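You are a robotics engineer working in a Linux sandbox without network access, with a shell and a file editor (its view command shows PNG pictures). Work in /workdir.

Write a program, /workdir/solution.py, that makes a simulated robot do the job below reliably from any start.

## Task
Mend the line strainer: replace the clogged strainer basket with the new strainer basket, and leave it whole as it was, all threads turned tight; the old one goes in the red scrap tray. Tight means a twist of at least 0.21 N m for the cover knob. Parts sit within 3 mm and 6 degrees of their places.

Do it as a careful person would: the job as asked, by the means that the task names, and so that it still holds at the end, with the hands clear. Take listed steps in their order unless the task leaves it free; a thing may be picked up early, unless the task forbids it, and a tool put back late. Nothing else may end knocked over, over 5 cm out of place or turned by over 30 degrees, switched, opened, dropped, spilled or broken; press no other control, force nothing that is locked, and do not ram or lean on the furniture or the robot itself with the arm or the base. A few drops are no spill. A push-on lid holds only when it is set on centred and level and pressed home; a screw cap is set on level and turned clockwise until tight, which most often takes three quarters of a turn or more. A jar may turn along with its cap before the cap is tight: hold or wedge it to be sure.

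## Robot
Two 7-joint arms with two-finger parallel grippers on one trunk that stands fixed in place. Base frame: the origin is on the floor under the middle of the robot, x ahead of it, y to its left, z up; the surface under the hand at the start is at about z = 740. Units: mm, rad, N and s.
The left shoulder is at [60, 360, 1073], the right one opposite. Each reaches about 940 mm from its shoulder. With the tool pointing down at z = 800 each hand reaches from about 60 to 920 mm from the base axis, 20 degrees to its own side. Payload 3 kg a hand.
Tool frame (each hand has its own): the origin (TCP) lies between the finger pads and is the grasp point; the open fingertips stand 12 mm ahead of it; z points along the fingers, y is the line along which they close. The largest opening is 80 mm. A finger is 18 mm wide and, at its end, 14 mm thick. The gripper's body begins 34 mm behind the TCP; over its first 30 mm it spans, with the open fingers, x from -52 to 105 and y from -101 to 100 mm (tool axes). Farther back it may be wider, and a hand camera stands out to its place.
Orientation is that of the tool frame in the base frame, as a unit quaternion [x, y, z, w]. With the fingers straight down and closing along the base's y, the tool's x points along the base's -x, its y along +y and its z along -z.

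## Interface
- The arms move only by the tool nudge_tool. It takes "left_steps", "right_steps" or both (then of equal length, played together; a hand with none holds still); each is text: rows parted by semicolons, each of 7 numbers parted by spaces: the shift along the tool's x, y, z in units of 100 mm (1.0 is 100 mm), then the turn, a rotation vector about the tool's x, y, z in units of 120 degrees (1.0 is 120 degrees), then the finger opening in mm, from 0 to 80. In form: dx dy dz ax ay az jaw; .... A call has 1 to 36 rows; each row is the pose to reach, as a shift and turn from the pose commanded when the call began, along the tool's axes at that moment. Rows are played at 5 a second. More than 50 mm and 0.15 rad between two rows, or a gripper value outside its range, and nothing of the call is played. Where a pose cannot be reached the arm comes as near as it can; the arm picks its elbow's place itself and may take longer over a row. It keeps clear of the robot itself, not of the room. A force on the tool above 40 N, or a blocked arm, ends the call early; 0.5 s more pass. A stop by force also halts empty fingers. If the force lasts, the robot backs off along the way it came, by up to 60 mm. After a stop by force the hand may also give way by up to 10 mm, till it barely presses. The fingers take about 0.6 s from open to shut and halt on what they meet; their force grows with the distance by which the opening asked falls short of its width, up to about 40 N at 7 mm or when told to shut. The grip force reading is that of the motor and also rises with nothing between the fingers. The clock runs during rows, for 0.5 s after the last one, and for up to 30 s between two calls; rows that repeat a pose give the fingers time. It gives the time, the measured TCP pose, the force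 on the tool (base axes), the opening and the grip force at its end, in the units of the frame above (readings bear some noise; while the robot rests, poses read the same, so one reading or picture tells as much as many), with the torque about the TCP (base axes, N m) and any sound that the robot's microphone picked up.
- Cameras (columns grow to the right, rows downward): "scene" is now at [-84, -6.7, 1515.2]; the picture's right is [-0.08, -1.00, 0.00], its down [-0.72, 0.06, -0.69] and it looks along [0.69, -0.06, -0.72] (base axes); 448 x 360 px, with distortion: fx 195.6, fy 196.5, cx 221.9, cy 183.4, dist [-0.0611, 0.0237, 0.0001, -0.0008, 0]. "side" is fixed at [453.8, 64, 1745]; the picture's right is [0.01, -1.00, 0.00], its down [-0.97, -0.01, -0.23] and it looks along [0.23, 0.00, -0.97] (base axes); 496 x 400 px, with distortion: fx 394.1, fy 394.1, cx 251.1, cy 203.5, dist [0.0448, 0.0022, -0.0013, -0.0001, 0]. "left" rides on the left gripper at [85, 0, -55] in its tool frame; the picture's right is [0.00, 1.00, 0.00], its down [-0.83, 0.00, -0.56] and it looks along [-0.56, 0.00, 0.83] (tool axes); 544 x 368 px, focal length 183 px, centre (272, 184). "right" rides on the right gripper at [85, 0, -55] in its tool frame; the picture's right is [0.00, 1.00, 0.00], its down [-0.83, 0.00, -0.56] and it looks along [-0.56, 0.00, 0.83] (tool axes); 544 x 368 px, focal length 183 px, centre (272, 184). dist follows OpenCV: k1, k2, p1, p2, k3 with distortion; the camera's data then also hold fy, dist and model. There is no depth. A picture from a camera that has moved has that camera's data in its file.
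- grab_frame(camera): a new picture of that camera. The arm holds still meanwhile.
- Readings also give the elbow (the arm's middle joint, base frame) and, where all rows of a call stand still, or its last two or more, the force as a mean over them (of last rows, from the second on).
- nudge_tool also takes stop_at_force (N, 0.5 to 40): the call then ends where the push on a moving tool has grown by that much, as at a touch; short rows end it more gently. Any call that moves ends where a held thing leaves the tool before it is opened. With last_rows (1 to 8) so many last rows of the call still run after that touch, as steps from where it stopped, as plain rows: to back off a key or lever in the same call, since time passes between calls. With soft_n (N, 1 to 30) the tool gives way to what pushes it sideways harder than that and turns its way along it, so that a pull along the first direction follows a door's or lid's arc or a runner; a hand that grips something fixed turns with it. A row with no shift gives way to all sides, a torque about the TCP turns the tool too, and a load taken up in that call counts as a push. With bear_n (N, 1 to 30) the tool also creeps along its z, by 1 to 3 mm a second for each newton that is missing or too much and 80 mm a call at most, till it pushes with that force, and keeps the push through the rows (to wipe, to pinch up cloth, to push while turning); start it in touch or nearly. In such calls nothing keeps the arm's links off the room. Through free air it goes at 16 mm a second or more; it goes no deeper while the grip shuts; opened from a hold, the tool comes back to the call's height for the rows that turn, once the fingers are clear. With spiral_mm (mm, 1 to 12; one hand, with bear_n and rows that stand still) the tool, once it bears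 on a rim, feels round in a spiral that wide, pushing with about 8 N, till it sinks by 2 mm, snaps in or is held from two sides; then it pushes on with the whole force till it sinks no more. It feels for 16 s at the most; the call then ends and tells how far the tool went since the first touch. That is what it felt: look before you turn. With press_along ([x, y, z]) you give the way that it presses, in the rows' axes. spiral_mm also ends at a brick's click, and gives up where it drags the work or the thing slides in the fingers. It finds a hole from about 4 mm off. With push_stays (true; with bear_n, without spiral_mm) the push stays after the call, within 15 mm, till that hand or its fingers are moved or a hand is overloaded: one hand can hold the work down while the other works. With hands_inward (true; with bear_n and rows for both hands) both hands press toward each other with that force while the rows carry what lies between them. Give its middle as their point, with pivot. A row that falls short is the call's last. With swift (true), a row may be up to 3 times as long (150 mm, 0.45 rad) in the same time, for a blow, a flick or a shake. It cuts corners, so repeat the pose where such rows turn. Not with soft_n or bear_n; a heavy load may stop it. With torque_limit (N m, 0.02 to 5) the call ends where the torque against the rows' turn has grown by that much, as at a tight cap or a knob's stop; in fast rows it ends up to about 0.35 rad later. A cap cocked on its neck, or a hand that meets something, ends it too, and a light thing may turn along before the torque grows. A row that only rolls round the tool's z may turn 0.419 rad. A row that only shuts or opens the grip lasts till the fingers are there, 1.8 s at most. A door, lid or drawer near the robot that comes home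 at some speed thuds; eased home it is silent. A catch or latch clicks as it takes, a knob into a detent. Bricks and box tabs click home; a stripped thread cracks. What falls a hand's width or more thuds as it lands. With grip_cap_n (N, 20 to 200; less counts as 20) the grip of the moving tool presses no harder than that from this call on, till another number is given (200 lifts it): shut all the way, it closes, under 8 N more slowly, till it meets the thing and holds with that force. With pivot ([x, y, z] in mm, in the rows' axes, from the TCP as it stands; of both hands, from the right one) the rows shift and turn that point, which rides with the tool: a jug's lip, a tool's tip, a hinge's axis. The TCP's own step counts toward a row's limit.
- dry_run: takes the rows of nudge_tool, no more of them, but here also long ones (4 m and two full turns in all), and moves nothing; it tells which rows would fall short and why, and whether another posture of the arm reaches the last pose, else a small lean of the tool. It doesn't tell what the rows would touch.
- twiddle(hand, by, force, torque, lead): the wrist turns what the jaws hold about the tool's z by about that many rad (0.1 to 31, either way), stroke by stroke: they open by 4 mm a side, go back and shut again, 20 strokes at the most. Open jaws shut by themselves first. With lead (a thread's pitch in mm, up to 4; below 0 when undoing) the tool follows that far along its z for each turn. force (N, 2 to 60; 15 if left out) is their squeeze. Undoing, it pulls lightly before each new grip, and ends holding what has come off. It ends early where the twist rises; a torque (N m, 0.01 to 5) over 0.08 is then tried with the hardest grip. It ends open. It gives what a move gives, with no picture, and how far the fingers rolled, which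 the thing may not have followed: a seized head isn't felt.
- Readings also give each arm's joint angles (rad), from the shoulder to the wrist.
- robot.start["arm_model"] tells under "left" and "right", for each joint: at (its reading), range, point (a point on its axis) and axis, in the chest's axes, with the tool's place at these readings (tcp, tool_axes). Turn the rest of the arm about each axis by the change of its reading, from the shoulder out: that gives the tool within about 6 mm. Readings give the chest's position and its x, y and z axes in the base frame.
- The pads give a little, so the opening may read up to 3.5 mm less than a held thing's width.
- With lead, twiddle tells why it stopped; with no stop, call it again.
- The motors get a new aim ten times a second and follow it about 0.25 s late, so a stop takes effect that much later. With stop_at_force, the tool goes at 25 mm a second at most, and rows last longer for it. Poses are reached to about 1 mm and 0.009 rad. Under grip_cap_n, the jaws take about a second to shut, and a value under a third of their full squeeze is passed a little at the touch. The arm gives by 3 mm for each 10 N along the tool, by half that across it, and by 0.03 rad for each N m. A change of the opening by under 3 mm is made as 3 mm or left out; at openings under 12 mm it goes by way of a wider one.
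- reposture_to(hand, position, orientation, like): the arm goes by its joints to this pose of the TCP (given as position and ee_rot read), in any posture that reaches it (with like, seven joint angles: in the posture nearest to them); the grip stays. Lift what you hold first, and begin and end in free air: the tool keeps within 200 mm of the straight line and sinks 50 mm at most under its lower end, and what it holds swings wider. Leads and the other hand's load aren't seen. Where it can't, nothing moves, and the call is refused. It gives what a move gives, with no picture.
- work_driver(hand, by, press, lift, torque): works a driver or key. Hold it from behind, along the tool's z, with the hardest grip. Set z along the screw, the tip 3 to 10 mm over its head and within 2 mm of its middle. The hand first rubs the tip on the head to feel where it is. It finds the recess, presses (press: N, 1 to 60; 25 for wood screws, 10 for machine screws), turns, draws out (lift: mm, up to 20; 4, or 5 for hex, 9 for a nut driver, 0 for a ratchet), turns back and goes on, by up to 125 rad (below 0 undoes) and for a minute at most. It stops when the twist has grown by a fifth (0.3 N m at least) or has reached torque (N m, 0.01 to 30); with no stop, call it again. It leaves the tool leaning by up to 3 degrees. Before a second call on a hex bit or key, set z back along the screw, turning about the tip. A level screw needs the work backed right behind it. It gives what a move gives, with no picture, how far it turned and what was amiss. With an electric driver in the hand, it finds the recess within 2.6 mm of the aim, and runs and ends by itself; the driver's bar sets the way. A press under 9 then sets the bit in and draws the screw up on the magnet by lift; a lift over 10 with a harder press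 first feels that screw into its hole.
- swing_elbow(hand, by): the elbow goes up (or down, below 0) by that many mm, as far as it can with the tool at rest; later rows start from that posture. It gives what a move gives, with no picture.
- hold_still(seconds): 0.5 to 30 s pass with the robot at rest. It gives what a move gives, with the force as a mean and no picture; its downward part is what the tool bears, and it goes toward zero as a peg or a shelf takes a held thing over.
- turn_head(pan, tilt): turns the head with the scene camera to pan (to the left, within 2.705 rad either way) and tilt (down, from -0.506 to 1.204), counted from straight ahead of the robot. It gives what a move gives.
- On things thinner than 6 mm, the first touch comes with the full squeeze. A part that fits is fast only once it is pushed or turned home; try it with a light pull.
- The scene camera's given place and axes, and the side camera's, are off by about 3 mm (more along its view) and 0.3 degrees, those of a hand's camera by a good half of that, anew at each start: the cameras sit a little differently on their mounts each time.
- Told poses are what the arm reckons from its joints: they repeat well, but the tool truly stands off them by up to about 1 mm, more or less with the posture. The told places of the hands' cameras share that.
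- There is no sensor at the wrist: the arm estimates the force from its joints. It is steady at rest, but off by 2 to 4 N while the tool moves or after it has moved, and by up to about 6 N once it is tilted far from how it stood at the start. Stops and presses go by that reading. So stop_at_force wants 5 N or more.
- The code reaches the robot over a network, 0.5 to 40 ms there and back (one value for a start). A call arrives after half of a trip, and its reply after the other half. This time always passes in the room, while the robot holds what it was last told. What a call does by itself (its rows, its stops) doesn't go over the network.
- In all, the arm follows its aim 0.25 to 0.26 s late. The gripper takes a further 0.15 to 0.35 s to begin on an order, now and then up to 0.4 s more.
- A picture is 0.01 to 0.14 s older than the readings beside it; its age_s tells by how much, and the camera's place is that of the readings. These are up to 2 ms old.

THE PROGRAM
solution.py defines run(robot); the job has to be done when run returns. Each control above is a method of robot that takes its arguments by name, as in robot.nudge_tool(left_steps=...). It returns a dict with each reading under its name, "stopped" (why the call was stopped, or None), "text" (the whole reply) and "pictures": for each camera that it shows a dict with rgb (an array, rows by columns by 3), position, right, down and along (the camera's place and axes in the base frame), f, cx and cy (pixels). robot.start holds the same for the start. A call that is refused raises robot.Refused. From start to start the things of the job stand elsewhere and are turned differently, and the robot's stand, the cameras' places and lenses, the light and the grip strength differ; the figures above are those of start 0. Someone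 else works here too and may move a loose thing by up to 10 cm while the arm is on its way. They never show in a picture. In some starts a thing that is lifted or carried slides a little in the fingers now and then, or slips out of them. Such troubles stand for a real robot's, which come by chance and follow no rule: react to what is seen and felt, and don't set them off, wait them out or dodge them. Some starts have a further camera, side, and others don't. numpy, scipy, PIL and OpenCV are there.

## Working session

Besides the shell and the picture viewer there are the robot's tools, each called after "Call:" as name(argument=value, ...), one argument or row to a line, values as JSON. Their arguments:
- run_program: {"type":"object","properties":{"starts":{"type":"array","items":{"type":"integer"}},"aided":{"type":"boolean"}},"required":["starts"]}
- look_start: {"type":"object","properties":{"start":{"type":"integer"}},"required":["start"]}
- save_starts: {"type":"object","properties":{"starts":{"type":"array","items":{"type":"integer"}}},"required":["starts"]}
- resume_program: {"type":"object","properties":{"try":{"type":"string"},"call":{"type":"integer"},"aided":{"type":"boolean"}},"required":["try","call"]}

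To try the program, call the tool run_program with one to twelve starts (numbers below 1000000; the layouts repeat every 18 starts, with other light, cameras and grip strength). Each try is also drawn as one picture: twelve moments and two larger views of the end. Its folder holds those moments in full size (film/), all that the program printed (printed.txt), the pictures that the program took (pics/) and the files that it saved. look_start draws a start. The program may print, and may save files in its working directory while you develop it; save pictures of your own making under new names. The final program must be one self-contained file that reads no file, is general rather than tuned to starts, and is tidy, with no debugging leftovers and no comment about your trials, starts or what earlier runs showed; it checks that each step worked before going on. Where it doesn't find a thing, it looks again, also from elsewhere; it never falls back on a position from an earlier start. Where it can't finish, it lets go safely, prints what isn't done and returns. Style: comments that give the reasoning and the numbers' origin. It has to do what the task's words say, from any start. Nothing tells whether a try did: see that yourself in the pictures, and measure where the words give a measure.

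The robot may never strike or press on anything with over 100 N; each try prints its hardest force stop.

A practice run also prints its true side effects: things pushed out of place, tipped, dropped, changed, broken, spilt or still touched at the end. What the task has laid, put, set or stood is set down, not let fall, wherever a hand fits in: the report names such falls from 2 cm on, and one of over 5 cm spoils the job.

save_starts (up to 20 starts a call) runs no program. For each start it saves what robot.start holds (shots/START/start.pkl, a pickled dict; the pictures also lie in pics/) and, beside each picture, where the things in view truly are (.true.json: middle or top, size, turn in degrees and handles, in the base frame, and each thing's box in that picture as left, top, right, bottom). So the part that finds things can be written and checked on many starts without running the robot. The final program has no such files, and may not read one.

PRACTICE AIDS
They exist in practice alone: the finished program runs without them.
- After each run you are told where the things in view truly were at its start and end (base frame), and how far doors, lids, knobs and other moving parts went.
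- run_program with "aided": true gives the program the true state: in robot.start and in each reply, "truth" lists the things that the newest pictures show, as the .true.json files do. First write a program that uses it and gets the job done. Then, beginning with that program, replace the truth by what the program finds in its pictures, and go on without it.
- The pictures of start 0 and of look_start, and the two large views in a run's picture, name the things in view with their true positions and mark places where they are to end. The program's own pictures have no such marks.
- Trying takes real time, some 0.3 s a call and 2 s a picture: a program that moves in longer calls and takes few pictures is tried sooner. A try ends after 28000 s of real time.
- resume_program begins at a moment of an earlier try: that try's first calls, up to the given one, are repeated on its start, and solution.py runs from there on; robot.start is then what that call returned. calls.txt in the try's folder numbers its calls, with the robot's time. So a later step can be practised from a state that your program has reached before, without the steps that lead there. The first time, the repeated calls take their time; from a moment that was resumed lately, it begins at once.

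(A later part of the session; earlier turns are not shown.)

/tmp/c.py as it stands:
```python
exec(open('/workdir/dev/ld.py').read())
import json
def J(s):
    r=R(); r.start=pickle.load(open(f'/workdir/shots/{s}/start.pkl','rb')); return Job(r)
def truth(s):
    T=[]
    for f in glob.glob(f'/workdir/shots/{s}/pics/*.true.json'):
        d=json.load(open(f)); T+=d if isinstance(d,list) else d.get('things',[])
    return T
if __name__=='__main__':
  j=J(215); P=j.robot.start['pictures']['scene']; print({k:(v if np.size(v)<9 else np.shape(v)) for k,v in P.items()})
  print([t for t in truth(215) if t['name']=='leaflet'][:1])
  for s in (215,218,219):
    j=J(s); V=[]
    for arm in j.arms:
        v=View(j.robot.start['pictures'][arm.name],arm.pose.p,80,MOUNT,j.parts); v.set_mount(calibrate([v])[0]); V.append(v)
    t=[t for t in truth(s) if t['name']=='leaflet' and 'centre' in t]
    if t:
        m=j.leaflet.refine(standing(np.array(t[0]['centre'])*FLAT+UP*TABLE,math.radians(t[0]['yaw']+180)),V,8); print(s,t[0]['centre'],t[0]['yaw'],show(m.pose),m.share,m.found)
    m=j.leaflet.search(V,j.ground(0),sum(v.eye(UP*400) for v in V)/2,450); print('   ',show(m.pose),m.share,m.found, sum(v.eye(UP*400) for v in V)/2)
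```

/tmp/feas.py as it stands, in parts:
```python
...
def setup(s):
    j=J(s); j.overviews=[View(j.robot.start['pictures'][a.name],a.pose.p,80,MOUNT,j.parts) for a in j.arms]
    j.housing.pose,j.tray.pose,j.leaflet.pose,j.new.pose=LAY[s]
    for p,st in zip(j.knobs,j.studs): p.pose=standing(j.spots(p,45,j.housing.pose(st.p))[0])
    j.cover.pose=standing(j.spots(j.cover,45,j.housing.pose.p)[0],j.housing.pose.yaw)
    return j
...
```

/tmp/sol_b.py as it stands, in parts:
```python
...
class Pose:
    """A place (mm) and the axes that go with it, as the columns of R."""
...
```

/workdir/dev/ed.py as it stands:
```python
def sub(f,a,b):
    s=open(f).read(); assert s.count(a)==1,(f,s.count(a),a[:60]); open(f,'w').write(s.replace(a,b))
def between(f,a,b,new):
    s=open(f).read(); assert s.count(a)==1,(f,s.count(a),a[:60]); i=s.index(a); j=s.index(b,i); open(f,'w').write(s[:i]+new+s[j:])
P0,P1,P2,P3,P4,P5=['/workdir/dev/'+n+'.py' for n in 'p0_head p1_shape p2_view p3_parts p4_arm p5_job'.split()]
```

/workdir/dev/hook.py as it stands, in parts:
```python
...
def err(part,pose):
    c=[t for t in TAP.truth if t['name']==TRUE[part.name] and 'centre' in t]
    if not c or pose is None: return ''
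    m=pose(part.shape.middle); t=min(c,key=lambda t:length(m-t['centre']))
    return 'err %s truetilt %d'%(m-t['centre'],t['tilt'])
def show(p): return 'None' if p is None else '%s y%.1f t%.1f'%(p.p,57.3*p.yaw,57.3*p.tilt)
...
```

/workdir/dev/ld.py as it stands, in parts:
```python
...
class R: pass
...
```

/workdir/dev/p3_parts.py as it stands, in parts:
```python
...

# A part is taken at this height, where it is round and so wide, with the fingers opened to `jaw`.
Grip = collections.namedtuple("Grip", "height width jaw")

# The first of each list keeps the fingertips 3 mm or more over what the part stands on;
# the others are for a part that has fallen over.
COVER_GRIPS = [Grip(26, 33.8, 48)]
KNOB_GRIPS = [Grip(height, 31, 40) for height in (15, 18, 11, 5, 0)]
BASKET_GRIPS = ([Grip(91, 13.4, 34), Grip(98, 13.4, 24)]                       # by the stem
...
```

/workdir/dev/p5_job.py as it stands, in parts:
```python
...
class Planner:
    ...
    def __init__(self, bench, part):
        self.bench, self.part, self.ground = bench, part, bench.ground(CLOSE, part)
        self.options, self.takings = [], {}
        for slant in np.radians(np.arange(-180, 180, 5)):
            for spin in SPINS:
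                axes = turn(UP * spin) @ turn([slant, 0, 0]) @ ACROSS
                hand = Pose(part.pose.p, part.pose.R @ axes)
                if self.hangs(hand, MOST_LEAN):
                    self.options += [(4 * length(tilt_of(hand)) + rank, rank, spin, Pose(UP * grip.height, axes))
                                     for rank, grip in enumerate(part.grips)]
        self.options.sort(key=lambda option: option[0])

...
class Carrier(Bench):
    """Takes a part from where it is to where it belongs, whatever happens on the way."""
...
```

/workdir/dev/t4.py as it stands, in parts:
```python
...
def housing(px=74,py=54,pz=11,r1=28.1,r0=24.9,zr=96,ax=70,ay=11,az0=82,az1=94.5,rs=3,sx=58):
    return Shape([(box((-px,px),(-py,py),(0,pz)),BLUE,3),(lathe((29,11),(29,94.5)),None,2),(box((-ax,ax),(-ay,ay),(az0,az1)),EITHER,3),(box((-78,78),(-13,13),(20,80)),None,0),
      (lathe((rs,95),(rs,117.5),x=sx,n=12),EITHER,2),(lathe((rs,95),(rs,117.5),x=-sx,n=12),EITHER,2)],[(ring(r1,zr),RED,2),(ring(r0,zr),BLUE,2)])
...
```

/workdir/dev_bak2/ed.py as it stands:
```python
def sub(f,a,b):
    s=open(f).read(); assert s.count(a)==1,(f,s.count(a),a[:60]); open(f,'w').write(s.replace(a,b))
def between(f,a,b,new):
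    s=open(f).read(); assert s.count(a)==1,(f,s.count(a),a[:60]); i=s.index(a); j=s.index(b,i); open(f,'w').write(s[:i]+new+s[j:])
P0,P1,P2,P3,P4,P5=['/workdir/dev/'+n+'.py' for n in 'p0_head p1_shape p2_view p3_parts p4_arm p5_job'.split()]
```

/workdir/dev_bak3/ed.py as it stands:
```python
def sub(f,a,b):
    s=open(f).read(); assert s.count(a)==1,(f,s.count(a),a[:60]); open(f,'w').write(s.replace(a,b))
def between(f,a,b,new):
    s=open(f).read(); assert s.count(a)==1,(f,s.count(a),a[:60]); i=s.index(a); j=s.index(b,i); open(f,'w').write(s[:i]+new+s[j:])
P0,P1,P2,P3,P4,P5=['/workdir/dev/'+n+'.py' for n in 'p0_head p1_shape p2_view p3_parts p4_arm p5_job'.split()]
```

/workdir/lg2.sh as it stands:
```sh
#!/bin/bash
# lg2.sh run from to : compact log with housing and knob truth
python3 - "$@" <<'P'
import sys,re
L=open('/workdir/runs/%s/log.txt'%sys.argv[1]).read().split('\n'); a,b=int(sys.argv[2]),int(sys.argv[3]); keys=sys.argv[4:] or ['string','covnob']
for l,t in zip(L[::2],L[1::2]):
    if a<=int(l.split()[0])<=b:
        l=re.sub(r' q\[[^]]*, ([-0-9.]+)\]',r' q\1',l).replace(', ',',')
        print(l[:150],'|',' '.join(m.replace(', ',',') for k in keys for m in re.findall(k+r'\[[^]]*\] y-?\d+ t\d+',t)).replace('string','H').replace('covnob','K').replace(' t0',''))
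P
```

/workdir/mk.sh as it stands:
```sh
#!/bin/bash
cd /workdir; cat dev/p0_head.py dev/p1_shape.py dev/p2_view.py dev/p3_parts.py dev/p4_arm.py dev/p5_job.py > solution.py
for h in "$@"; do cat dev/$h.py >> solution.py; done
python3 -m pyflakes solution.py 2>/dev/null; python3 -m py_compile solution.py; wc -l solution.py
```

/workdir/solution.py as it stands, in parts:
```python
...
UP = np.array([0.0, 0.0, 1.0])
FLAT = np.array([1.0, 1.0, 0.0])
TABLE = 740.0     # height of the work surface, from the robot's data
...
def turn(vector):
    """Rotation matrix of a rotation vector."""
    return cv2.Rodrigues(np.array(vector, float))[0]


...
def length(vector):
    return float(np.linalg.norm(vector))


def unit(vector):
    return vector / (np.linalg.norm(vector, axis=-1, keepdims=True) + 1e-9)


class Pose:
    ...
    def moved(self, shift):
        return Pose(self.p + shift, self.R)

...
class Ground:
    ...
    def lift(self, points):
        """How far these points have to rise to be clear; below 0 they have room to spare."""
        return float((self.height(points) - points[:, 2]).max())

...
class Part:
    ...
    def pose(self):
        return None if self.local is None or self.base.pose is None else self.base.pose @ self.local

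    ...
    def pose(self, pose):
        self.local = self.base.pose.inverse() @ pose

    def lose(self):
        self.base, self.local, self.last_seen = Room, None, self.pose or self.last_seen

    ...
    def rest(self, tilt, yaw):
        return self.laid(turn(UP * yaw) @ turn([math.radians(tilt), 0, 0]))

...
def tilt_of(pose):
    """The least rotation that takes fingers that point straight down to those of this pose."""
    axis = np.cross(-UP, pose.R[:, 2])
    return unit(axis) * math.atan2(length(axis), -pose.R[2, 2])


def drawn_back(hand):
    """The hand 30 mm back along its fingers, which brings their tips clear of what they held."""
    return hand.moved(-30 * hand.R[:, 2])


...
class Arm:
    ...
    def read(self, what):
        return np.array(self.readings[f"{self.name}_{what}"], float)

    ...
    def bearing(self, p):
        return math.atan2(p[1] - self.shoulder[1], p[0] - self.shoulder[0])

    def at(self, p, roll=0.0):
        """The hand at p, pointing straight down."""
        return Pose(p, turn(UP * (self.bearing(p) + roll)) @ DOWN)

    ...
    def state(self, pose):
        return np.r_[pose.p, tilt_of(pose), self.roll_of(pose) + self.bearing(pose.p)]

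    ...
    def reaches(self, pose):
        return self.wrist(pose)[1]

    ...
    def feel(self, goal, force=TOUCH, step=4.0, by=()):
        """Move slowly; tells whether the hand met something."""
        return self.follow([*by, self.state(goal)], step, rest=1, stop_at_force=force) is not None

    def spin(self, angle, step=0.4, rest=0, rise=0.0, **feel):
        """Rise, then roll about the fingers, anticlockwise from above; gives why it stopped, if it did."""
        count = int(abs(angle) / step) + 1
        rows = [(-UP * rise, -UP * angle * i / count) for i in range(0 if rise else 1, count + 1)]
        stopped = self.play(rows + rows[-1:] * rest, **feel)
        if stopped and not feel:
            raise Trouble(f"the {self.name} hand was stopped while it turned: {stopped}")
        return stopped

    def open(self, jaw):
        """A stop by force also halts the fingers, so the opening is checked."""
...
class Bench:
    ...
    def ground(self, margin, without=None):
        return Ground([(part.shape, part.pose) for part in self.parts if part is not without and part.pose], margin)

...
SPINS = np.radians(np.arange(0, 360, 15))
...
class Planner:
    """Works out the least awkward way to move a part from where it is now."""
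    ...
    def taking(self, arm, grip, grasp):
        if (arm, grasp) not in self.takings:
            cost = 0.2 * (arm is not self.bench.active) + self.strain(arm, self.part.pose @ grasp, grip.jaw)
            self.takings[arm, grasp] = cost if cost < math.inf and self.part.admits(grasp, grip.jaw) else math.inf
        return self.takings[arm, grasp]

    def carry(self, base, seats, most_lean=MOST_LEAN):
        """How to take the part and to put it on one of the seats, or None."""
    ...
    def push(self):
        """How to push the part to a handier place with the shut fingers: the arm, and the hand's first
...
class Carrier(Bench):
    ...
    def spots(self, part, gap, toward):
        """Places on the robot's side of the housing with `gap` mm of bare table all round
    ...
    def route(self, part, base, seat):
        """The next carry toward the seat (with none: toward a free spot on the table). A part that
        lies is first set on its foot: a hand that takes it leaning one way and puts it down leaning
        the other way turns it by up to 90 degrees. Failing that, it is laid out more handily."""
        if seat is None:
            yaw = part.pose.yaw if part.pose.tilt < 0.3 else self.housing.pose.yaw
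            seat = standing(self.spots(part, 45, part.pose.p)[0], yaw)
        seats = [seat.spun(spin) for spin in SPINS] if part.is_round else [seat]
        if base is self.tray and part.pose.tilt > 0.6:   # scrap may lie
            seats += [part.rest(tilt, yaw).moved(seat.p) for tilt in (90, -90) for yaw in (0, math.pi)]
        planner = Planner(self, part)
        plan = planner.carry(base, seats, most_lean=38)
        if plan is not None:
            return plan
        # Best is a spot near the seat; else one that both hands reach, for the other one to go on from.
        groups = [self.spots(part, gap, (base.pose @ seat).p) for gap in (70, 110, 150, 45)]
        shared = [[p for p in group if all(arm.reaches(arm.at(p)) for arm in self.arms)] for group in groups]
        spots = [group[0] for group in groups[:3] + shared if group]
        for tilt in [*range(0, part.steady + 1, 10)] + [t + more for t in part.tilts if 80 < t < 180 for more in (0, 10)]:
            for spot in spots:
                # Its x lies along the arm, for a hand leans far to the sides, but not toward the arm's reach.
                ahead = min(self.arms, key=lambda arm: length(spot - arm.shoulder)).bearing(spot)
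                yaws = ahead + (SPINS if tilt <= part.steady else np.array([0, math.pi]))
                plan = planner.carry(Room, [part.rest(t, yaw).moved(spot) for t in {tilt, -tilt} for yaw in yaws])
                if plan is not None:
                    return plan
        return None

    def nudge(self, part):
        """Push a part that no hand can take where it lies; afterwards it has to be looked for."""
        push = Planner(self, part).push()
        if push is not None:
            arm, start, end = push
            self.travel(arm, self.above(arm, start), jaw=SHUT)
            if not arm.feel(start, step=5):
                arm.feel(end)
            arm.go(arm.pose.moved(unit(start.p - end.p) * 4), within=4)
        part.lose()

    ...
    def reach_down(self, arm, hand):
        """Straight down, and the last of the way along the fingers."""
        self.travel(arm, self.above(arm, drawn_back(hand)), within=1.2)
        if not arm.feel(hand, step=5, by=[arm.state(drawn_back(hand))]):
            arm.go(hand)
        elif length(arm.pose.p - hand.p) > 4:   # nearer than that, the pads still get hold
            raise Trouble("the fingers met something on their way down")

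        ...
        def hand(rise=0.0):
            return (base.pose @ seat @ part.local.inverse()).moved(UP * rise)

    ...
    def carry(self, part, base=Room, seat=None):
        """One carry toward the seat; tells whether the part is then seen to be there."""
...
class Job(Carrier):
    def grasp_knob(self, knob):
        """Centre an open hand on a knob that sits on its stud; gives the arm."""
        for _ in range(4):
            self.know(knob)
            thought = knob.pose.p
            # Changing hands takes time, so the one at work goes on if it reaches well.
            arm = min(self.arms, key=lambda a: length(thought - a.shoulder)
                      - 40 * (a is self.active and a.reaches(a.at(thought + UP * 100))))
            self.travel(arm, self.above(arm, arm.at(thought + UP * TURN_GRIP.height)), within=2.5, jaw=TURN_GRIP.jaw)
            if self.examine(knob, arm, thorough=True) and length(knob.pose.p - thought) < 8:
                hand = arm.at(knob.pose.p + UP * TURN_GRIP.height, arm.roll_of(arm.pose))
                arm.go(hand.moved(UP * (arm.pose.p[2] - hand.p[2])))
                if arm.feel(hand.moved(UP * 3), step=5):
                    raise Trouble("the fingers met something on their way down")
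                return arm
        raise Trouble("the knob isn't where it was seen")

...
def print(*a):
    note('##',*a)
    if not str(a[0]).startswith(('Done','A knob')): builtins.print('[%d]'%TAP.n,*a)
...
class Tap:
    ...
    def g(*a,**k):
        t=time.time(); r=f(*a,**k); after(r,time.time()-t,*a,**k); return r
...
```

Call:
run_program(
  starts=[7,8,23,25,30,28],
  aided=true,
)

```text
start 7: the program ran to its end; ended at 1750 s after 704 calls; force stops 0; side effects: none; picture: runs/037_start7/film.png
truly, at the start (base frame, mm): new strainer basket middle [908.0, 157.0, 789.0], turned -90.0 degrees; strainer cover middle [770.0, 50.0, 853.0], turned -90.0 degrees; cover knob middle [770.0, 108.0, 852.0], turned -90.0 degrees; cover knob middle [770.0, -8.0, 852.0], turned -90.0 degrees; red scrap tray top [836.0, -140.0, 744.0], turned -83.0 degrees; strainer housing middle [770.0, 50.0, 799.0], turned -90.0 degrees; red scrap tray middle [836.0, -140.0, 755.0], turned -83.0 degrees
truly, at the end (base frame, mm): new strainer basket middle [770.0, 50.0, 811.0], turned -66.0 degrees; strainer cover middle [771.0, 49.0, 853.0], turned -90.0 degrees; cover knob middle [773.0, 229.0, 756.0], turned -11.0 degrees; cover knob middle [770.0, -9.0, 852.0], turned -17.0 degrees; clogged strainer basket middle [837.0, -152.0, 765.0], turned 96.0 degrees; red scrap tray top [836.0, -140.0, 744.0], turned -83.0 degrees
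[178] INJECTED DROP clogged basket [720.9 -26.  826.3] y90.3 t0.3
[180] Trying again: the clogged basket slipped out of the fingers
[223] INJECTED DROP new basket [751.1  77.4 878.8] y-23.3 t1.3
[225] Trying again: the new basket slipped out of the fingers
[243] Trying again: the fingers met something on their way down
[270] Trying again: the new basket slipped out of the fingers
[703] Giving up: it didn't work in 10 tries. Not done: screw the first knob tight; see that the clogged basket is still in the tray.

start 8: the program ran to its end; ended at 1034 s after 505 calls; force stops 0; side effects: none; picture: runs/037_start8/film.png
truly, at the start (base frame, mm): new strainer basket middle [822.0, 230.0, 789.0], turned 1.0 degrees; strainer cover middle [720.0, 50.0, 853.0], turned -90.0 degrees; cover knob middle [720.0, 108.0, 852.0], turned -90.0 degrees; cover knob middle [720.0, -8.0, 852.0], turned -90.0 degrees; red scrap tray top [746.0, -183.0, 744.0], turned -106.0 degrees; red scrap tray middle [746.0, -183.0, 755.0], turned -106.0 degrees; strainer housing middle [720.0, 50.0, 799.0], turned -90.0 degrees
truly, at the end (base frame, mm): new strainer basket middle [720.0, 50.0, 811.0], turned 128.0 degrees; strainer cover middle [720.0, 50.0, 853.0], turned -91.0 degrees; cover knob middle [721.0, 107.0, 852.0], turned -16.0 degrees; cover knob middle [719.0, -9.0, 852.0], turned -28.0 degrees; clogged strainer basket middle [737.0, -184.0, 793.0], turned -108.0 degrees; red scrap tray top [746.0, -183.0, 744.0], turned -106.0 degrees
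[165] INJECTED DROP clogged basket [682.9  -5.2 878.4] y90.2 t0.2
[167] Trying again: the clogged basket slipped out of the fingers
[206] INJECTED DROP new basket [674.3 118.3 784.3] y-7.4 t0.1
[208] Trying again: the new basket slipped out of the fingers

start 23: the program ran to its end; ended at 973 s after 473 calls; force stops 0; side effects: none; picture: runs/037_start23/film.png
truly, at the start (base frame, mm): new strainer basket middle [820.0, 144.0, 789.0], turned -73.0 degrees; strainer cover middle [720.0, 50.0, 853.0], turned -90.0 degrees; cover knob middle [720.0, 108.0, 852.0], turned -90.0 degrees; cover knob middle [720.0, -8.0, 852.0], turned -90.0 degrees; red scrap tray top [662.0, -173.0, 744.0], turned -81.0 degrees; red scrap tray middle [662.0, -173.0, 755.0], turned -81.0 degrees; strainer housing middle [720.0, 50.0, 799.0], turned -90.0 degrees
truly, at the end (base frame, mm): new strainer basket middle [718.0, 51.0, 811.0], turned -13.0 degrees; strainer cover middle [719.0, 50.0, 853.0], turned -90.0 degrees; cover knob middle [719.0, 108.0, 852.0], turned -14.0 degrees; cover knob middle [719.0, -8.0, 852.0], turned -13.0 degrees; clogged strainer basket middle [660.0, -173.0, 793.0], turned -98.0 degrees; red scrap tray top [662.0, -173.0, 744.0], turned -81.0 degrees; red scrap tray middle [662.0, -173.0, 755.0], turned -81.0 degrees
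[172] INJECTED DROP clogged basket [705.3  26.2 858.1] y90.2 t0.1
[174] Trying again: the clogged basket slipped out of the fingers
[211] INJECTED DROP new basket [700.1  78.8 880.8] y-12.0 t0.2
[213] Trying again: the new basket slipped out of the fingers

start 25: the program ran to its end; ended at 1059 s after 525 calls; force stops 0; side effects: none; picture: runs/037_start25/film.png
truly, at the start (base frame, mm): new strainer basket middle [908.0, 157.0, 789.0], turned -90.0 degrees; strainer cover middle [770.0, 50.0, 853.0], turned -90.0 degrees; cover knob middle [770.0, 108.0, 852.0], turned -90.0 degrees; cover knob middle [770.0, -8.0, 852.0], turned -90.0 degrees; red scrap tray top [836.0, -140.0, 744.0], turned -83.0 degrees; strainer housing middle [770.0, 50.0, 799.0], turned -90.0 degrees; red scrap tray middle [836.0, -140.0, 755.0], turned -83.0 degrees
truly, at the end (base frame, mm): new strainer basket middle [769.0, 50.0, 811.0], turned 25.0 degrees; strainer cover middle [769.0, 50.0, 853.0], turned -91.0 degrees; cover knob middle [770.0, 108.0, 852.0], turned -17.0 degrees; cover knob middle [769.0, -8.0, 852.0], turned -21.0 degrees; clogged strainer basket middle [836.0, -144.0, 765.0], turned -83.0 degrees; red scrap tray top [836.0, -140.0, 744.0], turned -83.0 degrees
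[166] INJECTED DROP clogged basket [721.6 -21.4 841.6] y90.1 t0.1
[168] Trying again: the clogged basket slipped out of the fingers
[209] Trying again: the new basket slipped out of the fingers
[230] INJECTED DROP new basket [719.9 127.3 772.7] y-7.0 t0.4
[232] Trying again: the new basket slipped out of the fingers

start 30: the program ran to its end; ended at 1107 s after 544 calls; force stops 0; side effects: none; picture: runs/037_start30/film.png
truly, at the start (base frame, mm): new strainer basket middle [649.0, 59.0, 789.0], turned -154.0 degrees; strainer cover middle [770.0, 100.0, 853.0], turned -90.0 degrees; cover knob middle [770.0, 158.0, 852.0], turned -90.0 degrees; cover knob middle [770.0, 42.0, 852.0], turned -90.0 degrees; red scrap tray top [854.0, -129.0, 744.0], turned -101.0 degrees; strainer housing middle [770.0, 100.0, 799.0], turned -90.0 degrees; red scrap tray middle [854.0, -129.0, 755.0], turned -101.0 degrees; leaflet middle [1004.0, 226.0, 873.0], turned -85.0 degrees
truly, at the end (base frame, mm): new strainer basket middle [769.0, 101.0, 811.0], turned -170.0 degrees; strainer cover middle [770.0, 101.0, 853.0], turned -91.0 degrees; cover knob middle [771.0, 159.0, 852.0], turned -41.0 degrees; cover knob middle [769.0, 43.0, 852.0], turned -48.0 degrees; clogged strainer basket middle [855.0, -129.0, 765.0], turned -100.0 degrees; red scrap tray top [854.0, -129.0, 744.0], turned -101.0 degrees
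[166] INJECTED DROP clogged basket [706.4   5.4 773.4] y90.3 t0.4
[168] Trying again: the clogged basket slipped out of the fingers
[209] INJECTED DROP new basket [733.8  87.4 859.3] y10.7 t0.1
[211] Trying again: the new basket slipped out of the fingers
[247] Trying again: the fingers met something on their way down

start 28: the program ran to its end; ended at 1051 s after 494 calls; force stops 0; side effects: none; picture: runs/037_start28/film.png
truly, at the start (base frame, mm): new strainer basket middle [703.0, 274.0, 789.0], turned 92.0 degrees; strainer cover middle [720.0, 50.0, 853.0], turned -90.0 degrees; cover knob middle [720.0, 108.0, 852.0], turned -90.0 degrees; cover knob middle [720.0, -8.0, 852.0], turned -90.0 degrees; red scrap tray top [633.0, -167.0, 744.0], turned -85.0 degrees; red scrap tray middle [633.0, -167.0, 755.0], turned -85.0 degrees; strainer housing middle [720.0, 50.0, 799.0], turned -90.0 degrees
truly, at the end (base frame, mm): new strainer basket middle [719.0, 51.0, 811.0], turned 166.0 degrees; strainer cover middle [719.0, 49.0, 853.0], turned -91.0 degrees; cover knob middle [720.0, 108.0, 852.0], turned -18.0 degrees; cover knob middle [719.0, -8.0, 852.0], turned -28.0 degrees; clogged strainer basket middle [631.0, -166.0, 765.0], turned 95.0 degrees; red scrap tray top [631.0, -168.0, 744.0], turned -85.0 degrees; red scrap tray middle [631.0, -168.0, 755.0], turned -85.0 degrees
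[164] INJECTED DROP clogged basket [686.2 -31.3 878.2] y86.3 t0.1
[166] Trying again: the clogged basket slipped out of the fingers
[184] Trying again: the fingers met something on their way down
[216] INJECTED DROP new basket [673.5 119.  786. ] y-7.9 t0.1
[218] Trying again: the new basket slipped out of the fingers
```

```bash
cd /workdir && sed 's/clogged basket/old/;s/new basket/new/;s/truetilt/tt/' runs/037_start7/out.txt | awk '/screw the second/{f=1} f' | grep -v "search\|accept hous\|accept scrap" | cut -c1-140 | head -26; for s in 7 30 28; do grep -B3 "met something" runs/037_start$s/out.txt | grep "route\|met" | cut -c1-140; done; ./lg2.sh 037_start7 243 243 newket;  ./lg2.sh 037_start30 247 247 newket; ./lg2.sh 037_start28 184 184 cloket
```

```text
[442 t991] ## Done: screw the second knob tight
[442 t991]  route knob left lean 0->0 roll -0.1->0.1 h 15.0 to [770.7 106.5 849. ] y90.1 t0.0 1.9s
[446 t1004]   accept knob pic 67 False s0.05 f4 [652.7 107.4 740. ] y76.3 t0.0 err [ 18.7 -24.6  -0.3] tt 180
[455 t1053]   accept knob pic 71 True s0.94 f153 [634.2 131.7 757.6] y0.5 t180.0 err [ 0.2 -0.3 -0.1] tt 180
[455 t1053]  route knob left lean 35->45 roll -1.2->1.6 h 0.0 to [772.3 237.  758.9] y169.5 t100.0 14.9s
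[460 t1081]   accept knob pic 73 True s0.87 f164 [634.1 131.8 757.6] y-1.0 t180.0 err [ 0.1 -0.2 -0.1] tt 180
[468 t1100]   grip knob pic 74 d [-0.8 -4.  -1.9] rot [ 2.8 -0.5  0. ] err [ 0.2 -0.1 -0.9] tt 102
[470 t1104]   let go knob off [ 0.2 -0.7 -2.1] F [-2.1  1.1  1.5]
[481 t1141]   accept knob pic 78 True s0.74 f78 [772.1 239.5 755.7] y169.0 t90.0 err [ 0.5 -0.  -0.3] tt 90
[481 t1141]  route knob left lean 0->0 roll -1.6->-1.6 h 15.0 to [772.3 237.1 756.4] y169.5 t90.0 4.5s
[486 t1159]   accept knob pic 80 True s0.86 f159 [771.7 239.4 756. ] y169.6 t90.0 err [ 0.2 -0.2  0. ] tt 90
[497 t1178]   grip knob pic 81 d [-0.  -0.2 -0.6] rot [-1.1  0.2 -0. ] err [ 0.3 -0.5 -0.4] tt 90
[499 t1181]   let go knob off [-0.3  0.7 -0.6] F [-0.2  1.5  3.4]
[510 t1217]   accept knob pic 85 True s0.72 f81 [769.4 238.7 756.2] y169.9 t90.0 err [-0.1  0.1  0.2] tt 90
[510 t1217]  route knob left lean 0->0 roll -1.6->-1.6 h 15.0 to [772.3 237.1 756.4] y169.5 t90.0 4.5s
[515 t1235]   accept knob pic 87 True s0.86 f158 [769.4 238.6 755.9] y169.9 t90.0 err [-0.2  0.  -0.1] tt 90
[522 t1250]   grip knob pic 88 d [ 0.  -0.1 -0.4] rot [-0.9  0.2 -0. ] err [ 0.2 -0.1  0. ] tt 90
[524 t1253]   let go knob off [ 0.3 -0.2 -0.4] F [-1.5 -0.8  0.6]
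[535 t1287]   accept knob pic 92 True s0.73 f95 [761.  240.1 756.3] y168.9 t91.9 err [0.4 0.6 0. ] tt 90
[535 t1287]  route knob left lean 2->0 roll -1.6->-1.6 h 15.0 to [772.3 237.1 756.4] y169.5 t90.0 2.9s
[540 t1304]   accept knob pic 94 True s0.86 f155 [760.8 240.  756.1] y169.4 t91.0 err [ 0.2  0.5 -0. ] tt 90
[547 t1318]   grip knob pic 95 d [ 0.  -0.1 -0.3] rot [-1.9  0.3 -0. ] err [-0.  -0.1  0.4] tt 89
[549 t1321]   let go knob off [-0.1 -0.2 -0.3] F [-0.3  1.6 -0.3]
[560 t1355]   accept knob pic 99 True s0.76 f93 [791.9 234.4 756.3] y169.2 t92.5 err [ 0.3  0.8 -0.1] tt 90
[560 t1355]  route knob left lean 4->0 roll -1.6->-1.6 h 5.0 to [772.3 237.1 756.4] y169.5 t90.0 2.3s
[565 t1370]   accept knob pic 101 True s0.85 f160 [791.7 233.8 756.3] y169.1 t90.6 err [0.1 0.3 0.2] tt 90
[236 t556]  route new basket left lean 30->60 roll -1.2->1.6 h 91.0 to [770.5 229.  740. ] y154.5 t0.0 2.9s
[243 t579] ## Trying again: the fingers met something on their way down
[241 t577]  route new basket left lean 0->0 roll 0.1->0.1 h 91.0 to [770.   99.9 762. ] y30.5 t0.0 5.2s
[247 t598] ## Trying again: the fingers met something on their way down
[177 t393]  route clogged basket right lean 8->0 roll 1.6->-0.3 h 91.0 to [ 681.9 -163.   765.1] y-85.2 t90.0 0.6s
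[184 t418] ## Trying again: the fingers met something on their way down
243 t579.1 l r8 stop=6.0 p[664.9,154.0,769.5] F[-0.9,1.1,3.2] T[0.07,-0.21,0.07] w34.4 q-1.57 stopped in row 7 (left hand): the force on the tool chan | newket[681,110,761] y-174 t90
247 t598.4 l r9 stop=6.0 p[590.7,-102.5,841.4] F[-1.2,0.5,1.7] T[-0.03,-0.11,-0.11] w33.8 q0.49 stopped in row 8 (left hand): the force on the tool ch | newket[590,-103,790] y171
184 t417.5 r r10 stop=6.0 p[773.3,-118.0,764.0] F[0.2,1.1,0.9] T[-0.36,0.16,-0.02] w33.6 q-1.24 stopped in row 10 (right hand): the force on the tool  | cloket[759,-78,761] y-160 t91
```

```bash
cd /workdir && python3 - <<'E'
exec(open('/workdir/dev/ed.py').read())
sub(P4,'''    def spin(self, angle,''','''    def blocked(self, goal, by=()):
        """Move slowly where nothing should be in the way; tells whether something was.
        The error of the force reading alone may stop the hand once, so it takes two stops."""
        return self.feel(goal, step=5, by=by) and self.feel(goal)

    def spin(self, angle,''')
sub(P5,"if not arm.feel(hand, step=5, by=[arm.state(drawn_back(hand))]):","if not arm.blocked(hand, by=[arm.state(drawn_back(hand))]):")
sub(P5,"if arm.feel(hand.moved(UP * 3), step=5):","if arm.blocked(hand.moved(UP * 3)):")
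sub(P5,"if not arm.feel(start, step=5):","if not arm.blocked(start):")
between(P5,'''        # Best is a spot near the seat;''','''                # Its x lies along the arm''','''        # Best is a spot near the seat; else one that both hands reach, for the other one to go on from.
        groups = [self.spots(part, gap, (base.pose @ seat).p) for gap in (70, 110, 150, 45)]
        shared = [[p for p in group if all(arm.reaches(arm.at(p)) for arm in self.arms)] for group in groups]
        onward = [group[0] for group in groups[:3] + shared if group]
        # Half way out, in front of its shoulder, a hand leans most freely.
        handy = [self.spots(part, 110, arm.shoulder + [520, -40 * arm.side, 0])[0] for arm in self.arms]
        for tilt in [*range(0, part.steady + 1, 10)] + [t + more for t in part.tilts if 80 < t < 180 for more in (0, 10)]:
            for spot in onward + handy if tilt <= part.steady else handy:
''')
E
./mk.sh; cat > /tmp/d.py <<'E'
import sys; A=sys.argv[1:]; sys.argv=['x','/workdir/solution.py']
exec(open('/tmp/feas.py').read())
for s in map(int,A):
  out=[]
  for name,tilt,rel in (('knob',180,(-130,80)),('knob',90,(-60,-130)),('knob',43,(-120,-60)),('cover',116,(-150,20)),('new',90,(-120,100))):
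    j=setup(s); j.old.pose=j.tray.pose.moved(UP*4); rng=np.random.default_rng(s)
    part={'knob':j.knobs[0],'cover':j.cover,'new':j.new}[name]; seat=j.seats[part][0]
    if name!='new': j.new.base=j.housing; j.new.local=j.seats[j.new][0]
    part.lose(); g=j.ground(3)
    while True:
        part.pose=part.rest(tilt,rng.random()*6.28).moved(j.housing.pose.p+[*rel,0]+rng.normal(0,30,3)*FLAT)
        if g.lift(part.pose(part.shape.skin))<3.1: break
    how=''; t=time.time()
    for k in range(5):
        p=j.route(part,j.housing,seat)
        if p is None:
            q=Planner(j,part).push(); how+=' push' if q else ' NONE'
            if not q: break
            d=q[2].p-q[1].p; part.pose=part.pose.moved(d-unit(d)*6); continue
        if p.base is j.housing: how+=' ok'; break
        tl=57.3*p.seat.tilt; how+=' %s%d'%(p.arm.name[0],round(tl))
        z=p.seat.R[:,2]; yaw=math.atan2(z[0],-z[1]) if part.is_round else p.seat.yaw
        sg=1 if part.is_round or (turn(-UP*yaw)@z)[1]<=0 else -1
        part.pose=part.rest(0 if tl<=part.steady+1 else sg*[x for x in part.tilts if 80<x<180][0],yaw).moved(p.seat(part.shape.middle)*FLAT+UP*TABLE)
    out.append('%s%d:%s %ds'%(name,tilt,how,time.time()-t))
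  print(s,' | '.join(out),flush=True)
E
(timeout 570 python3 /tmp/d.py 7 0 2 5 9 > /tmp/f1 & timeout 570 python3 /tmp/d.py 12 13 14 16 1 > /tmp/f2; wait); cat /tmp/f1 /tmp/f2
```

```text
1606 solution.py
7 knob180: l100 l20 ok 32s | knob90: push l20 ok 19s | knob43: ok 1s | cover116: push r30 ok 19s | new90: l10 ok 18s
0 knob180: l100 l20 ok 30s | knob90: NONE 6s | knob43: push ok 8s | cover116: r30 ok 11s | new90: r0 ok 19s
2 knob180: NONE 16s | knob90: l20 ok 7s | knob43: ok 2s | cover116: l40 ok 6s | new90: push l0 ok 20s
5 knob180: l100 l90 l90 l90 l90 48s | knob90: push r90 r20 ok 21s | knob43: ok 2s | cover116: l40 ok 9s | new90: r10 ok 16s
9 knob180: l100 l90 l20 ok 27s | knob90: l20 ok 10s | knob43: ok 1s | cover116: push l30 ok 13s | new90: l0 ok 10s
12 knob180: l100 l20 ok 28s | knob90: push l20 ok 18s | knob43: l10 ok 9s | cover116: l40 ok 8s | new90: l10 ok 18s
13 knob180: l100 l90 l90 l90 l90 50s | knob90: l20 ok 11s | knob43: push push ok 13s | cover116: l30 ok 16s | new90: l0 ok 18s
14 knob180: l100 l20 ok 32s | knob90: push push push push push 19s | knob43: ok 2s | cover116: push r30 ok 14s | new90: l0 ok 10s
16 knob180: l100 l90 l90 l90 l90 46s | knob90: push l90 l20 ok 20s | knob43: push r90 r20 ok 21s | cover116: r30 ok 9s | new90: l90 l0 ok 16s
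1 knob180: l100 l90 l90 l90 l90 23s | knob90: r90 r90 r20 ok 11s | knob43: push ok 2s | cover116: l30 ok 2s | new90: l0 ok 5s
```

```bash
cd /workdir && cat > /tmp/d2.py <<'E'
import sys; sys.argv=['x','/workdir/solution.py']
exec(open('/tmp/feas.py').read())
for s in (5,13,7):
  j=setup(s); part=j.knobs[0]; j.old.pose=j.tray.pose.moved(UP*4); j.new.base=j.housing; j.new.local=j.seats[j.new][0]
  for arm in j.arms[:1]:
    spot=j.spots(part,110,arm.shoulder+[520,-40*arm.side,0])[0]; ahead=arm.bearing(spot)
    for dy in (0,15,-15,30,-30,180,195,165,210,150):
        part.pose=part.rest(90,ahead+dy/57.3).moved(spot); P=Planner(j,part)
        ok=[(round(57.3*length(tilt_of(part.pose@g))),r) for b,r,sp,g in P.options if P.taking(arm,part.grips[r],g)<1e9 and (part.pose@g).R[:,2]@part.pose.R[:,2]<-0.2]
        pl=P.carry(Room,[part.rest(t,y).moved(spot) for t in (20,-20) for y in ahead+SPINS])
        print(s,spot[:2],dy,'max lean',max(ok) if ok else None,pl and 'plan')
E
python3 /tmp/d2.py | awk '{printf "%s;  ", $0; if (NR%5==0) print ""}'
```

```text
5 [580. 330.] 0 max lean (25, 4) None;  5 [580. 330.] 15 max lean (25, 4) None;  5 [580. 330.] -15 max lean (25, 4) None;  5 [580. 330.] 30 max lean (25, 4) None;  5 [580. 330.] -30 max lean (15, 4) plan;  
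5 [580. 330.] 180 max lean (25, 4) plan;  5 [580. 330.] 195 max lean (25, 4) plan;  5 [580. 330.] 165 max lean (25, 4) plan;  5 [580. 330.] 210 max lean (15, 4) plan;  5 [580. 330.] 150 max lean (25, 4) plan;  
13 [571. 320.] 0 max lean (25, 4) None;  13 [571. 320.] 15 max lean (25, 4) None;  13 [571. 320.] -15 max lean (25, 4) None;  13 [571. 320.] 30 max lean (25, 4) None;  13 [571. 320.] -30 max lean None None;  
13 [571. 320.] 180 max lean (25, 4) plan;  13 [571. 320.] 195 max lean (25, 4) plan;  13 [571. 320.] 165 max lean (25, 4) plan;  13 [571. 320.] 210 max lean None None;  13 [571. 320.] 150 max lean (25, 4) plan;  
7 [590. 329.] 0 max lean (25, 4) None;  7 [590. 329.] 15 max lean (25, 4) None;  7 [590. 329.] -15 max lean (25, 4) None;  7 [590. 329.] 30 max lean (25, 4) None;  7 [590. 329.] -30 max lean (15, 4) plan;  
7 [590. 329.] 180 max lean (25, 4) plan;  7 [590. 329.] 195 max lean (25, 4) plan;  7 [590. 329.] 165 max lean (25, 4) plan;  7 [590. 329.] 210 max lean (15, 4) plan;  7 [590. 329.] 150 max lean (25, 4) plan;  
```

```bash
cd /workdir && python3 - <<'E'
exec(open('/workdir/dev/ed.py').read())
sub(P3,'''# A part is taken at this height, where it is round and so wide, with the fingers opened to `jaw`.
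Grip = collections.namedtuple("Grip", "height width jaw")
''','''# A part is taken at this height, where it is round and so wide, with the fingers opened
# to `jaw` and their grasp point `short` of its axis (the pads reach 11 mm beyond that point).
Grip = collections.namedtuple("Grip", "height width jaw short", defaults=[0])
''')
sub(P3,"KNOB_GRIPS = [Grip(height, 31, 40) for height in (15, 18, 11, 5, 0)]","KNOB_GRIPS = [Grip(height, 31, 40, short) for height, short in ((15, 0), (18, 0), (13, 6), (5, 0), (0, 0))]")
sub(P5,'''                    self.options += [(4 * length(tilt_of(hand)) + rank, rank, spin, Pose(UP * grip.height, axes))
                                     for rank, grip in enumerate(part.grips)]
''','''                    for rank, grip in enumerate(part.grips):
                        grasp = Pose(UP * grip.height - axes[:, 2] * grip.short, axes)
                        self.options.append((4 * length(tilt_of(hand)) + rank, rank, spin, grasp))
''')
E
./mk.sh; sed -i 's/(5,13,7)/(5,13)/' /tmp/d2.py; python3 /tmp/d2.py | awk '{printf "%s;  ", $0; if (NR%5==0) print ""}'; (timeout 500 python3 /tmp/d.py 2 5 0 > /tmp/f1 & timeout 500 python3 /tmp/d.py 13 14 16 1 > /tmp/f2; wait); cat /tmp/f1 /tmp/f2
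```

```text
1608 solution.py
5 [580. 330.] 0 max lean (55, 2) plan;  5 [580. 330.] 15 max lean (55, 2) plan;  5 [580. 330.] -15 max lean (55, 2) plan;  5 [580. 330.] 30 max lean (55, 2) plan;  5 [580. 330.] -30 max lean (15, 4) plan;  
5 [580. 330.] 180 max lean (55, 2) plan;  5 [580. 330.] 195 max lean (55, 2) plan;  5 [580. 330.] 165 max lean (55, 2) plan;  5 [580. 330.] 210 max lean (15, 4) plan;  5 [580. 330.] 150 max lean (55, 2) plan;  
13 [571. 320.] 0 max lean (55, 2) plan;  13 [571. 320.] 15 max lean (55, 2) plan;  13 [571. 320.] -15 max lean (55, 2) plan;  13 [571. 320.] 30 max lean (55, 2) plan;  13 [571. 320.] -30 max lean (15, 2) None;  
13 [571. 320.] 180 max lean (55, 2) plan;  13 [571. 320.] 195 max lean (55, 2) plan;  13 [571. 320.] 165 max lean (55, 2) plan;  13 [571. 320.] 210 max lean (15, 2) None;  13 [571. 320.] 150 max lean (55, 2) plan;  
2 knob180: NONE 12s | knob90: l20 ok 5s | knob43: ok 2s | cover116: l40 ok 6s | new90: push l0 ok 17s
5 knob180: l100 l0 ok 29s | knob90: push r90 r0 ok 17s | knob43: ok 4s | cover116: l40 ok 8s | new90: r10 ok 13s
0 knob180: l100 l0 ok 34s | knob90: NONE 8s | knob43: ok 0s | cover116: r30 ok 16s | new90: r0 ok 23s
13 knob180: l100 l0 ok 26s | knob90: l0 ok 9s | knob43: r0 ok 12s | cover116: l30 ok 11s | new90: l0 ok 19s
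14 knob180: l100 l0 ok 26s | knob90: push push push push push 20s | knob43: ok 3s | cover116: push r30 ok 10s | new90: l0 ok 17s
16 knob180: l100 l0 ok 22s | knob90: push l90 l0 ok 28s | knob43: push r90 r0 ok 16s | cover116: r30 ok 6s | new90: l90 l0 ok 10s
1 knob180: l100 l0 ok 8s | knob90: r90 r0 ok 6s | knob43: push ok 3s | cover116: l30 ok 3s | new90: l0 ok 7s
```

```bash
cd /workdir && cat > dev/pusht.py <<'E'


_ro=Carrier.route
PUSHED=set()
def ro(job,part,base,seat):
    if part.base is Room and part.name not in PUSHED and (part.pose.tilt>1 or 'basket' not in part.name):
        PUSHED.add(part.name); print('FORCED PUSH',part.name,show(part.pose)); return None
    return _ro(job,part,base,seat)
Carrier.route=ro
E
./mk.sh hook drop dropb pusht
```

```text
1735 solution.py
```

Call:
run_program(
  starts=[7,28,31,20],
  aided=true,
)

```text
start 7: the program ran to its end; ended at 6285 s after 1143 calls; force stops 0; side effects: strainer clogged was dropped, not set down; picture: runs/038_start7/film.png
truly, at the start (base frame, mm): new strainer basket middle [908.0, 157.0, 789.0], turned -90.0 degrees; strainer cover middle [770.0, 50.0, 853.0], turned -90.0 degrees; cover knob middle [770.0, 108.0, 852.0], turned -90.0 degrees; cover knob middle [770.0, -8.0, 852.0], turned -90.0 degrees; red scrap tray top [836.0, -140.0, 744.0], turned -83.0 degrees; strainer housing middle [770.0, 50.0, 799.0], turned -90.0 degrees; red scrap tray middle [836.0, -140.0, 755.0], turned -83.0 degrees
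truly, at the end (base frame, mm): new strainer basket middle [832.0, -142.0, 793.0], turned -98.0 degrees; strainer cover middle [550.0, 49.0, 757.0], turned -91.0 degrees; cover knob middle [650.0, 111.0, 749.0], turned 31.0 degrees; cover knob middle [649.0, -11.0, 749.0], turned 29.0 degrees; clogged strainer basket middle [741.0, -7.0, 803.0], turned -91.0 degrees; red scrap tray top [836.0, -140.0, 744.0], turned -83.0 degrees
[181] INJECTED DROP clogged basket [730.6 -11.4 867.9] y89.9 t0.1
[183] Trying again: the clogged basket slipped out of the fingers
[299] Trying again: the right arm falls 124 mm short
[392] FORCED PUSH new basket [820.4 -83.5 826. ] y7.4 t88.4
[397] Trying again: no hand could take the new basket where it lay
[461] Trying again: the right arm falls 131 mm short
[580] Trying again: the right arm falls 66 mm short
[672] Trying again: the right arm falls 169 mm short
[738] Trying again: the right arm falls 117 mm short
[817] Trying again: the fingers missed the new basket
[922] Trying again: the right arm falls 83 mm short
[1047] Trying again: the right arm falls 183 mm short
[1140] Trying again: the right arm falls 6 mm short
[1140] Giving up: it didn't work in 10 tries. Not done: put the new basket in the housing; put the cover back; screw the second knob tight; screw the first knob tight; see that the clogged basket is still in the tray.

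start 28: the program ran to its end; ended at 1295 s after 569 calls; force stops 0; side effects: none; picture: runs/038_start28/film.png
truly, at the start (base frame, mm): new strainer basket middle [703.0, 274.0, 789.0], turned 92.0 degrees; strainer cover middle [720.0, 50.0, 853.0], turned -90.0 degrees; cover knob middle [720.0, 108.0, 852.0], turned -90.0 degrees; cover knob middle [720.0, -8.0, 852.0], turned -90.0 degrees; red scrap tray top [633.0, -167.0, 744.0], turned -85.0 degrees; red scrap tray middle [633.0, -167.0, 755.0], turned -85.0 degrees; strainer housing middle [720.0, 50.0, 799.0], turned -90.0 degrees
truly, at the end (base frame, mm): new strainer basket middle [720.0, 51.0, 811.0], turned 75.0 degrees; strainer cover middle [720.0, 49.0, 853.0], turned -90.0 degrees; cover knob middle [720.0, 108.0, 852.0], turned -61.0 degrees; cover knob middle [720.0, -8.0, 852.0], turned -14.0 degrees; clogged strainer basket middle [631.0, -170.0, 765.0], turned 95.0 degrees; red scrap tray top [632.0, -168.0, 744.0], turned -85.0 degrees; red scrap tray middle [632.0, -168.0, 755.0], turned -85.0 degrees
[161] INJECTED DROP clogged basket [685.8 -30.8 879. ] y86.3 t0.4
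[163] Trying again: the clogged basket slipped out of the fingers
[174] FORCED PUSH clogged basket [743.5 -31.7 760.4] y21.6 t89.8
[179] Trying again: no hand could take the clogged basket where it lay
[221] INJECTED DROP new basket [720.5  50.2 857.5] y-14.8 t0.1
[223] Trying again: the new basket slipped out of the fingers
[251] FORCED PUSH cover [560.6 109.2 740. ] y90.0 t0.0
[256] Trying again: no hand could take the cover where it lay
[288] FORCED PUSH knob [600.2 -11.2 740. ] y89.9 t0.0
[293] Trying again: no hand could take the knob where it lay
[444] Trying again: the fingers missed the knob

start 31: the program ran to its end; ended at 6716 s after 1221 calls; force stops 0; side effects: strainer clogged was dropped, not set down; picture: runs/038_start31/film.png
truly, at the start (base frame, mm): new strainer basket middle [823.0, 193.0, 789.0], turned -37.0 degrees; strainer cover middle [770.0, 0.0, 853.0], turned -90.0 degrees; cover knob middle [770.0, 58.0, 852.0], turned -90.0 degrees; cover knob middle [770.0, -58.0, 852.0], turned -90.0 degrees; red scrap tray top [763.0, -234.0, 744.0], turned -125.0 degrees; red scrap tray middle [763.0, -234.0, 755.0], turned -125.0 degrees
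truly, at the end (base frame, mm): new strainer basket middle [761.0, -234.0, 793.0], turned -69.0 degrees; strainer cover middle [550.0, 0.0, 757.0], turned -88.0 degrees; cover knob middle [650.0, 59.0, 749.0], turned 60.0 degrees; cover knob middle [650.0, -61.0, 749.0], turned 46.0 degrees; clogged strainer basket middle [740.0, -43.0, 800.0], turned -85.0 degrees; red scrap tray top [763.0, -234.0, 744.0], turned -125.0 degrees; strainer housing middle [769.0, -1.0, 799.0], turned -88.0 degrees; red scrap tray middle [763.0, -234.0, 755.0], turned -125.0 degrees
[62] Trying again: the knob doesn't come free
[208] INJECTED DROP clogged basket [734.1 -53.4 875.4] y91.9 t0.2
[210] Trying again: the clogged basket slipped out of the fingers
[233] Trying again: the clogged basket slipped out of the fingers
[441] FORCED PUSH new basket [382.8 -27.  765.7] y-1.1 t93.7
[449] Trying again: no hand could take the new basket where it lay
[460] Trying again: no hand could take the new basket where it lay
[574] Trying again: the right arm falls 7 mm short
[668] Trying again: the new basket is nowhere to be seen
[725] Trying again: the right arm falls 130 mm short
[784] Trying again: the right arm falls 134 mm short
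[953] Trying again: the right arm falls 136 mm short
[1050] Trying again: the right arm falls 7 mm short
[1142] Trying again: the right arm falls 11 mm short
[1219] Trying again: the left arm falls 19 mm short
[1219] Giving up: it didn't work in 10 tries. Not done: put the new basket in the housing; put the cover back; screw the second knob tight; screw the first knob tight; see that the clogged basket is still in the tray.
[1220] The left hand may not be clear: the left arm can't be unwound: it found no way there; nothing moved

start 20: the program ran to its end; ended at 1059 s after 498 calls; force stops 0; side effects: none; picture: runs/038_start20/film.png
truly, at the start (base frame, mm): new strainer basket middle [577.0, 142.0, 789.0], turned 175.0 degrees; strainer cover middle [770.0, 150.0, 853.0], turned -90.0 degrees; cover knob middle [770.0, 208.0, 852.0], turned -90.0 degrees; cover knob middle [770.0, 92.0, 852.0], turned -90.0 degrees; red scrap tray top [642.0, -65.0, 744.0], turned -59.0 degrees; red scrap tray middle [642.0, -65.0, 755.0], turned -59.0 degrees; strainer housing middle [770.0, 150.0, 799.0], turned -90.0 degrees
truly, at the end (base frame, mm): new strainer basket middle [768.0, 151.0, 811.0], turned -172.0 degrees; strainer cover middle [768.0, 150.0, 853.0], turned -91.0 degrees; cover knob middle [769.0, 208.0, 852.0], turned -36.0 degrees; cover knob middle [768.0, 92.0, 852.0], turned 2.0 degrees; clogged strainer basket middle [641.0, -64.0, 793.0], turned -105.0 degrees; red scrap tray top [642.0, -65.0, 744.0], turned -59.0 degrees
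[154] INJECTED DROP clogged basket [757.7 130.8 865.9] y88.5 t0.5
[156] Trying again: the clogged basket slipped out of the fingers
[192] Trying again: the new basket slipped out of the fingers
[220] FORCED PUSH cover [629.8 269.1 740. ] y89.5 t0.0
[225] Trying again: no hand could take the cover where it lay
[255] FORCED PUSH knob [769.9  10.  740. ] y169.0 t0.0
[261] Trying again: no hand could take the knob where it lay
```

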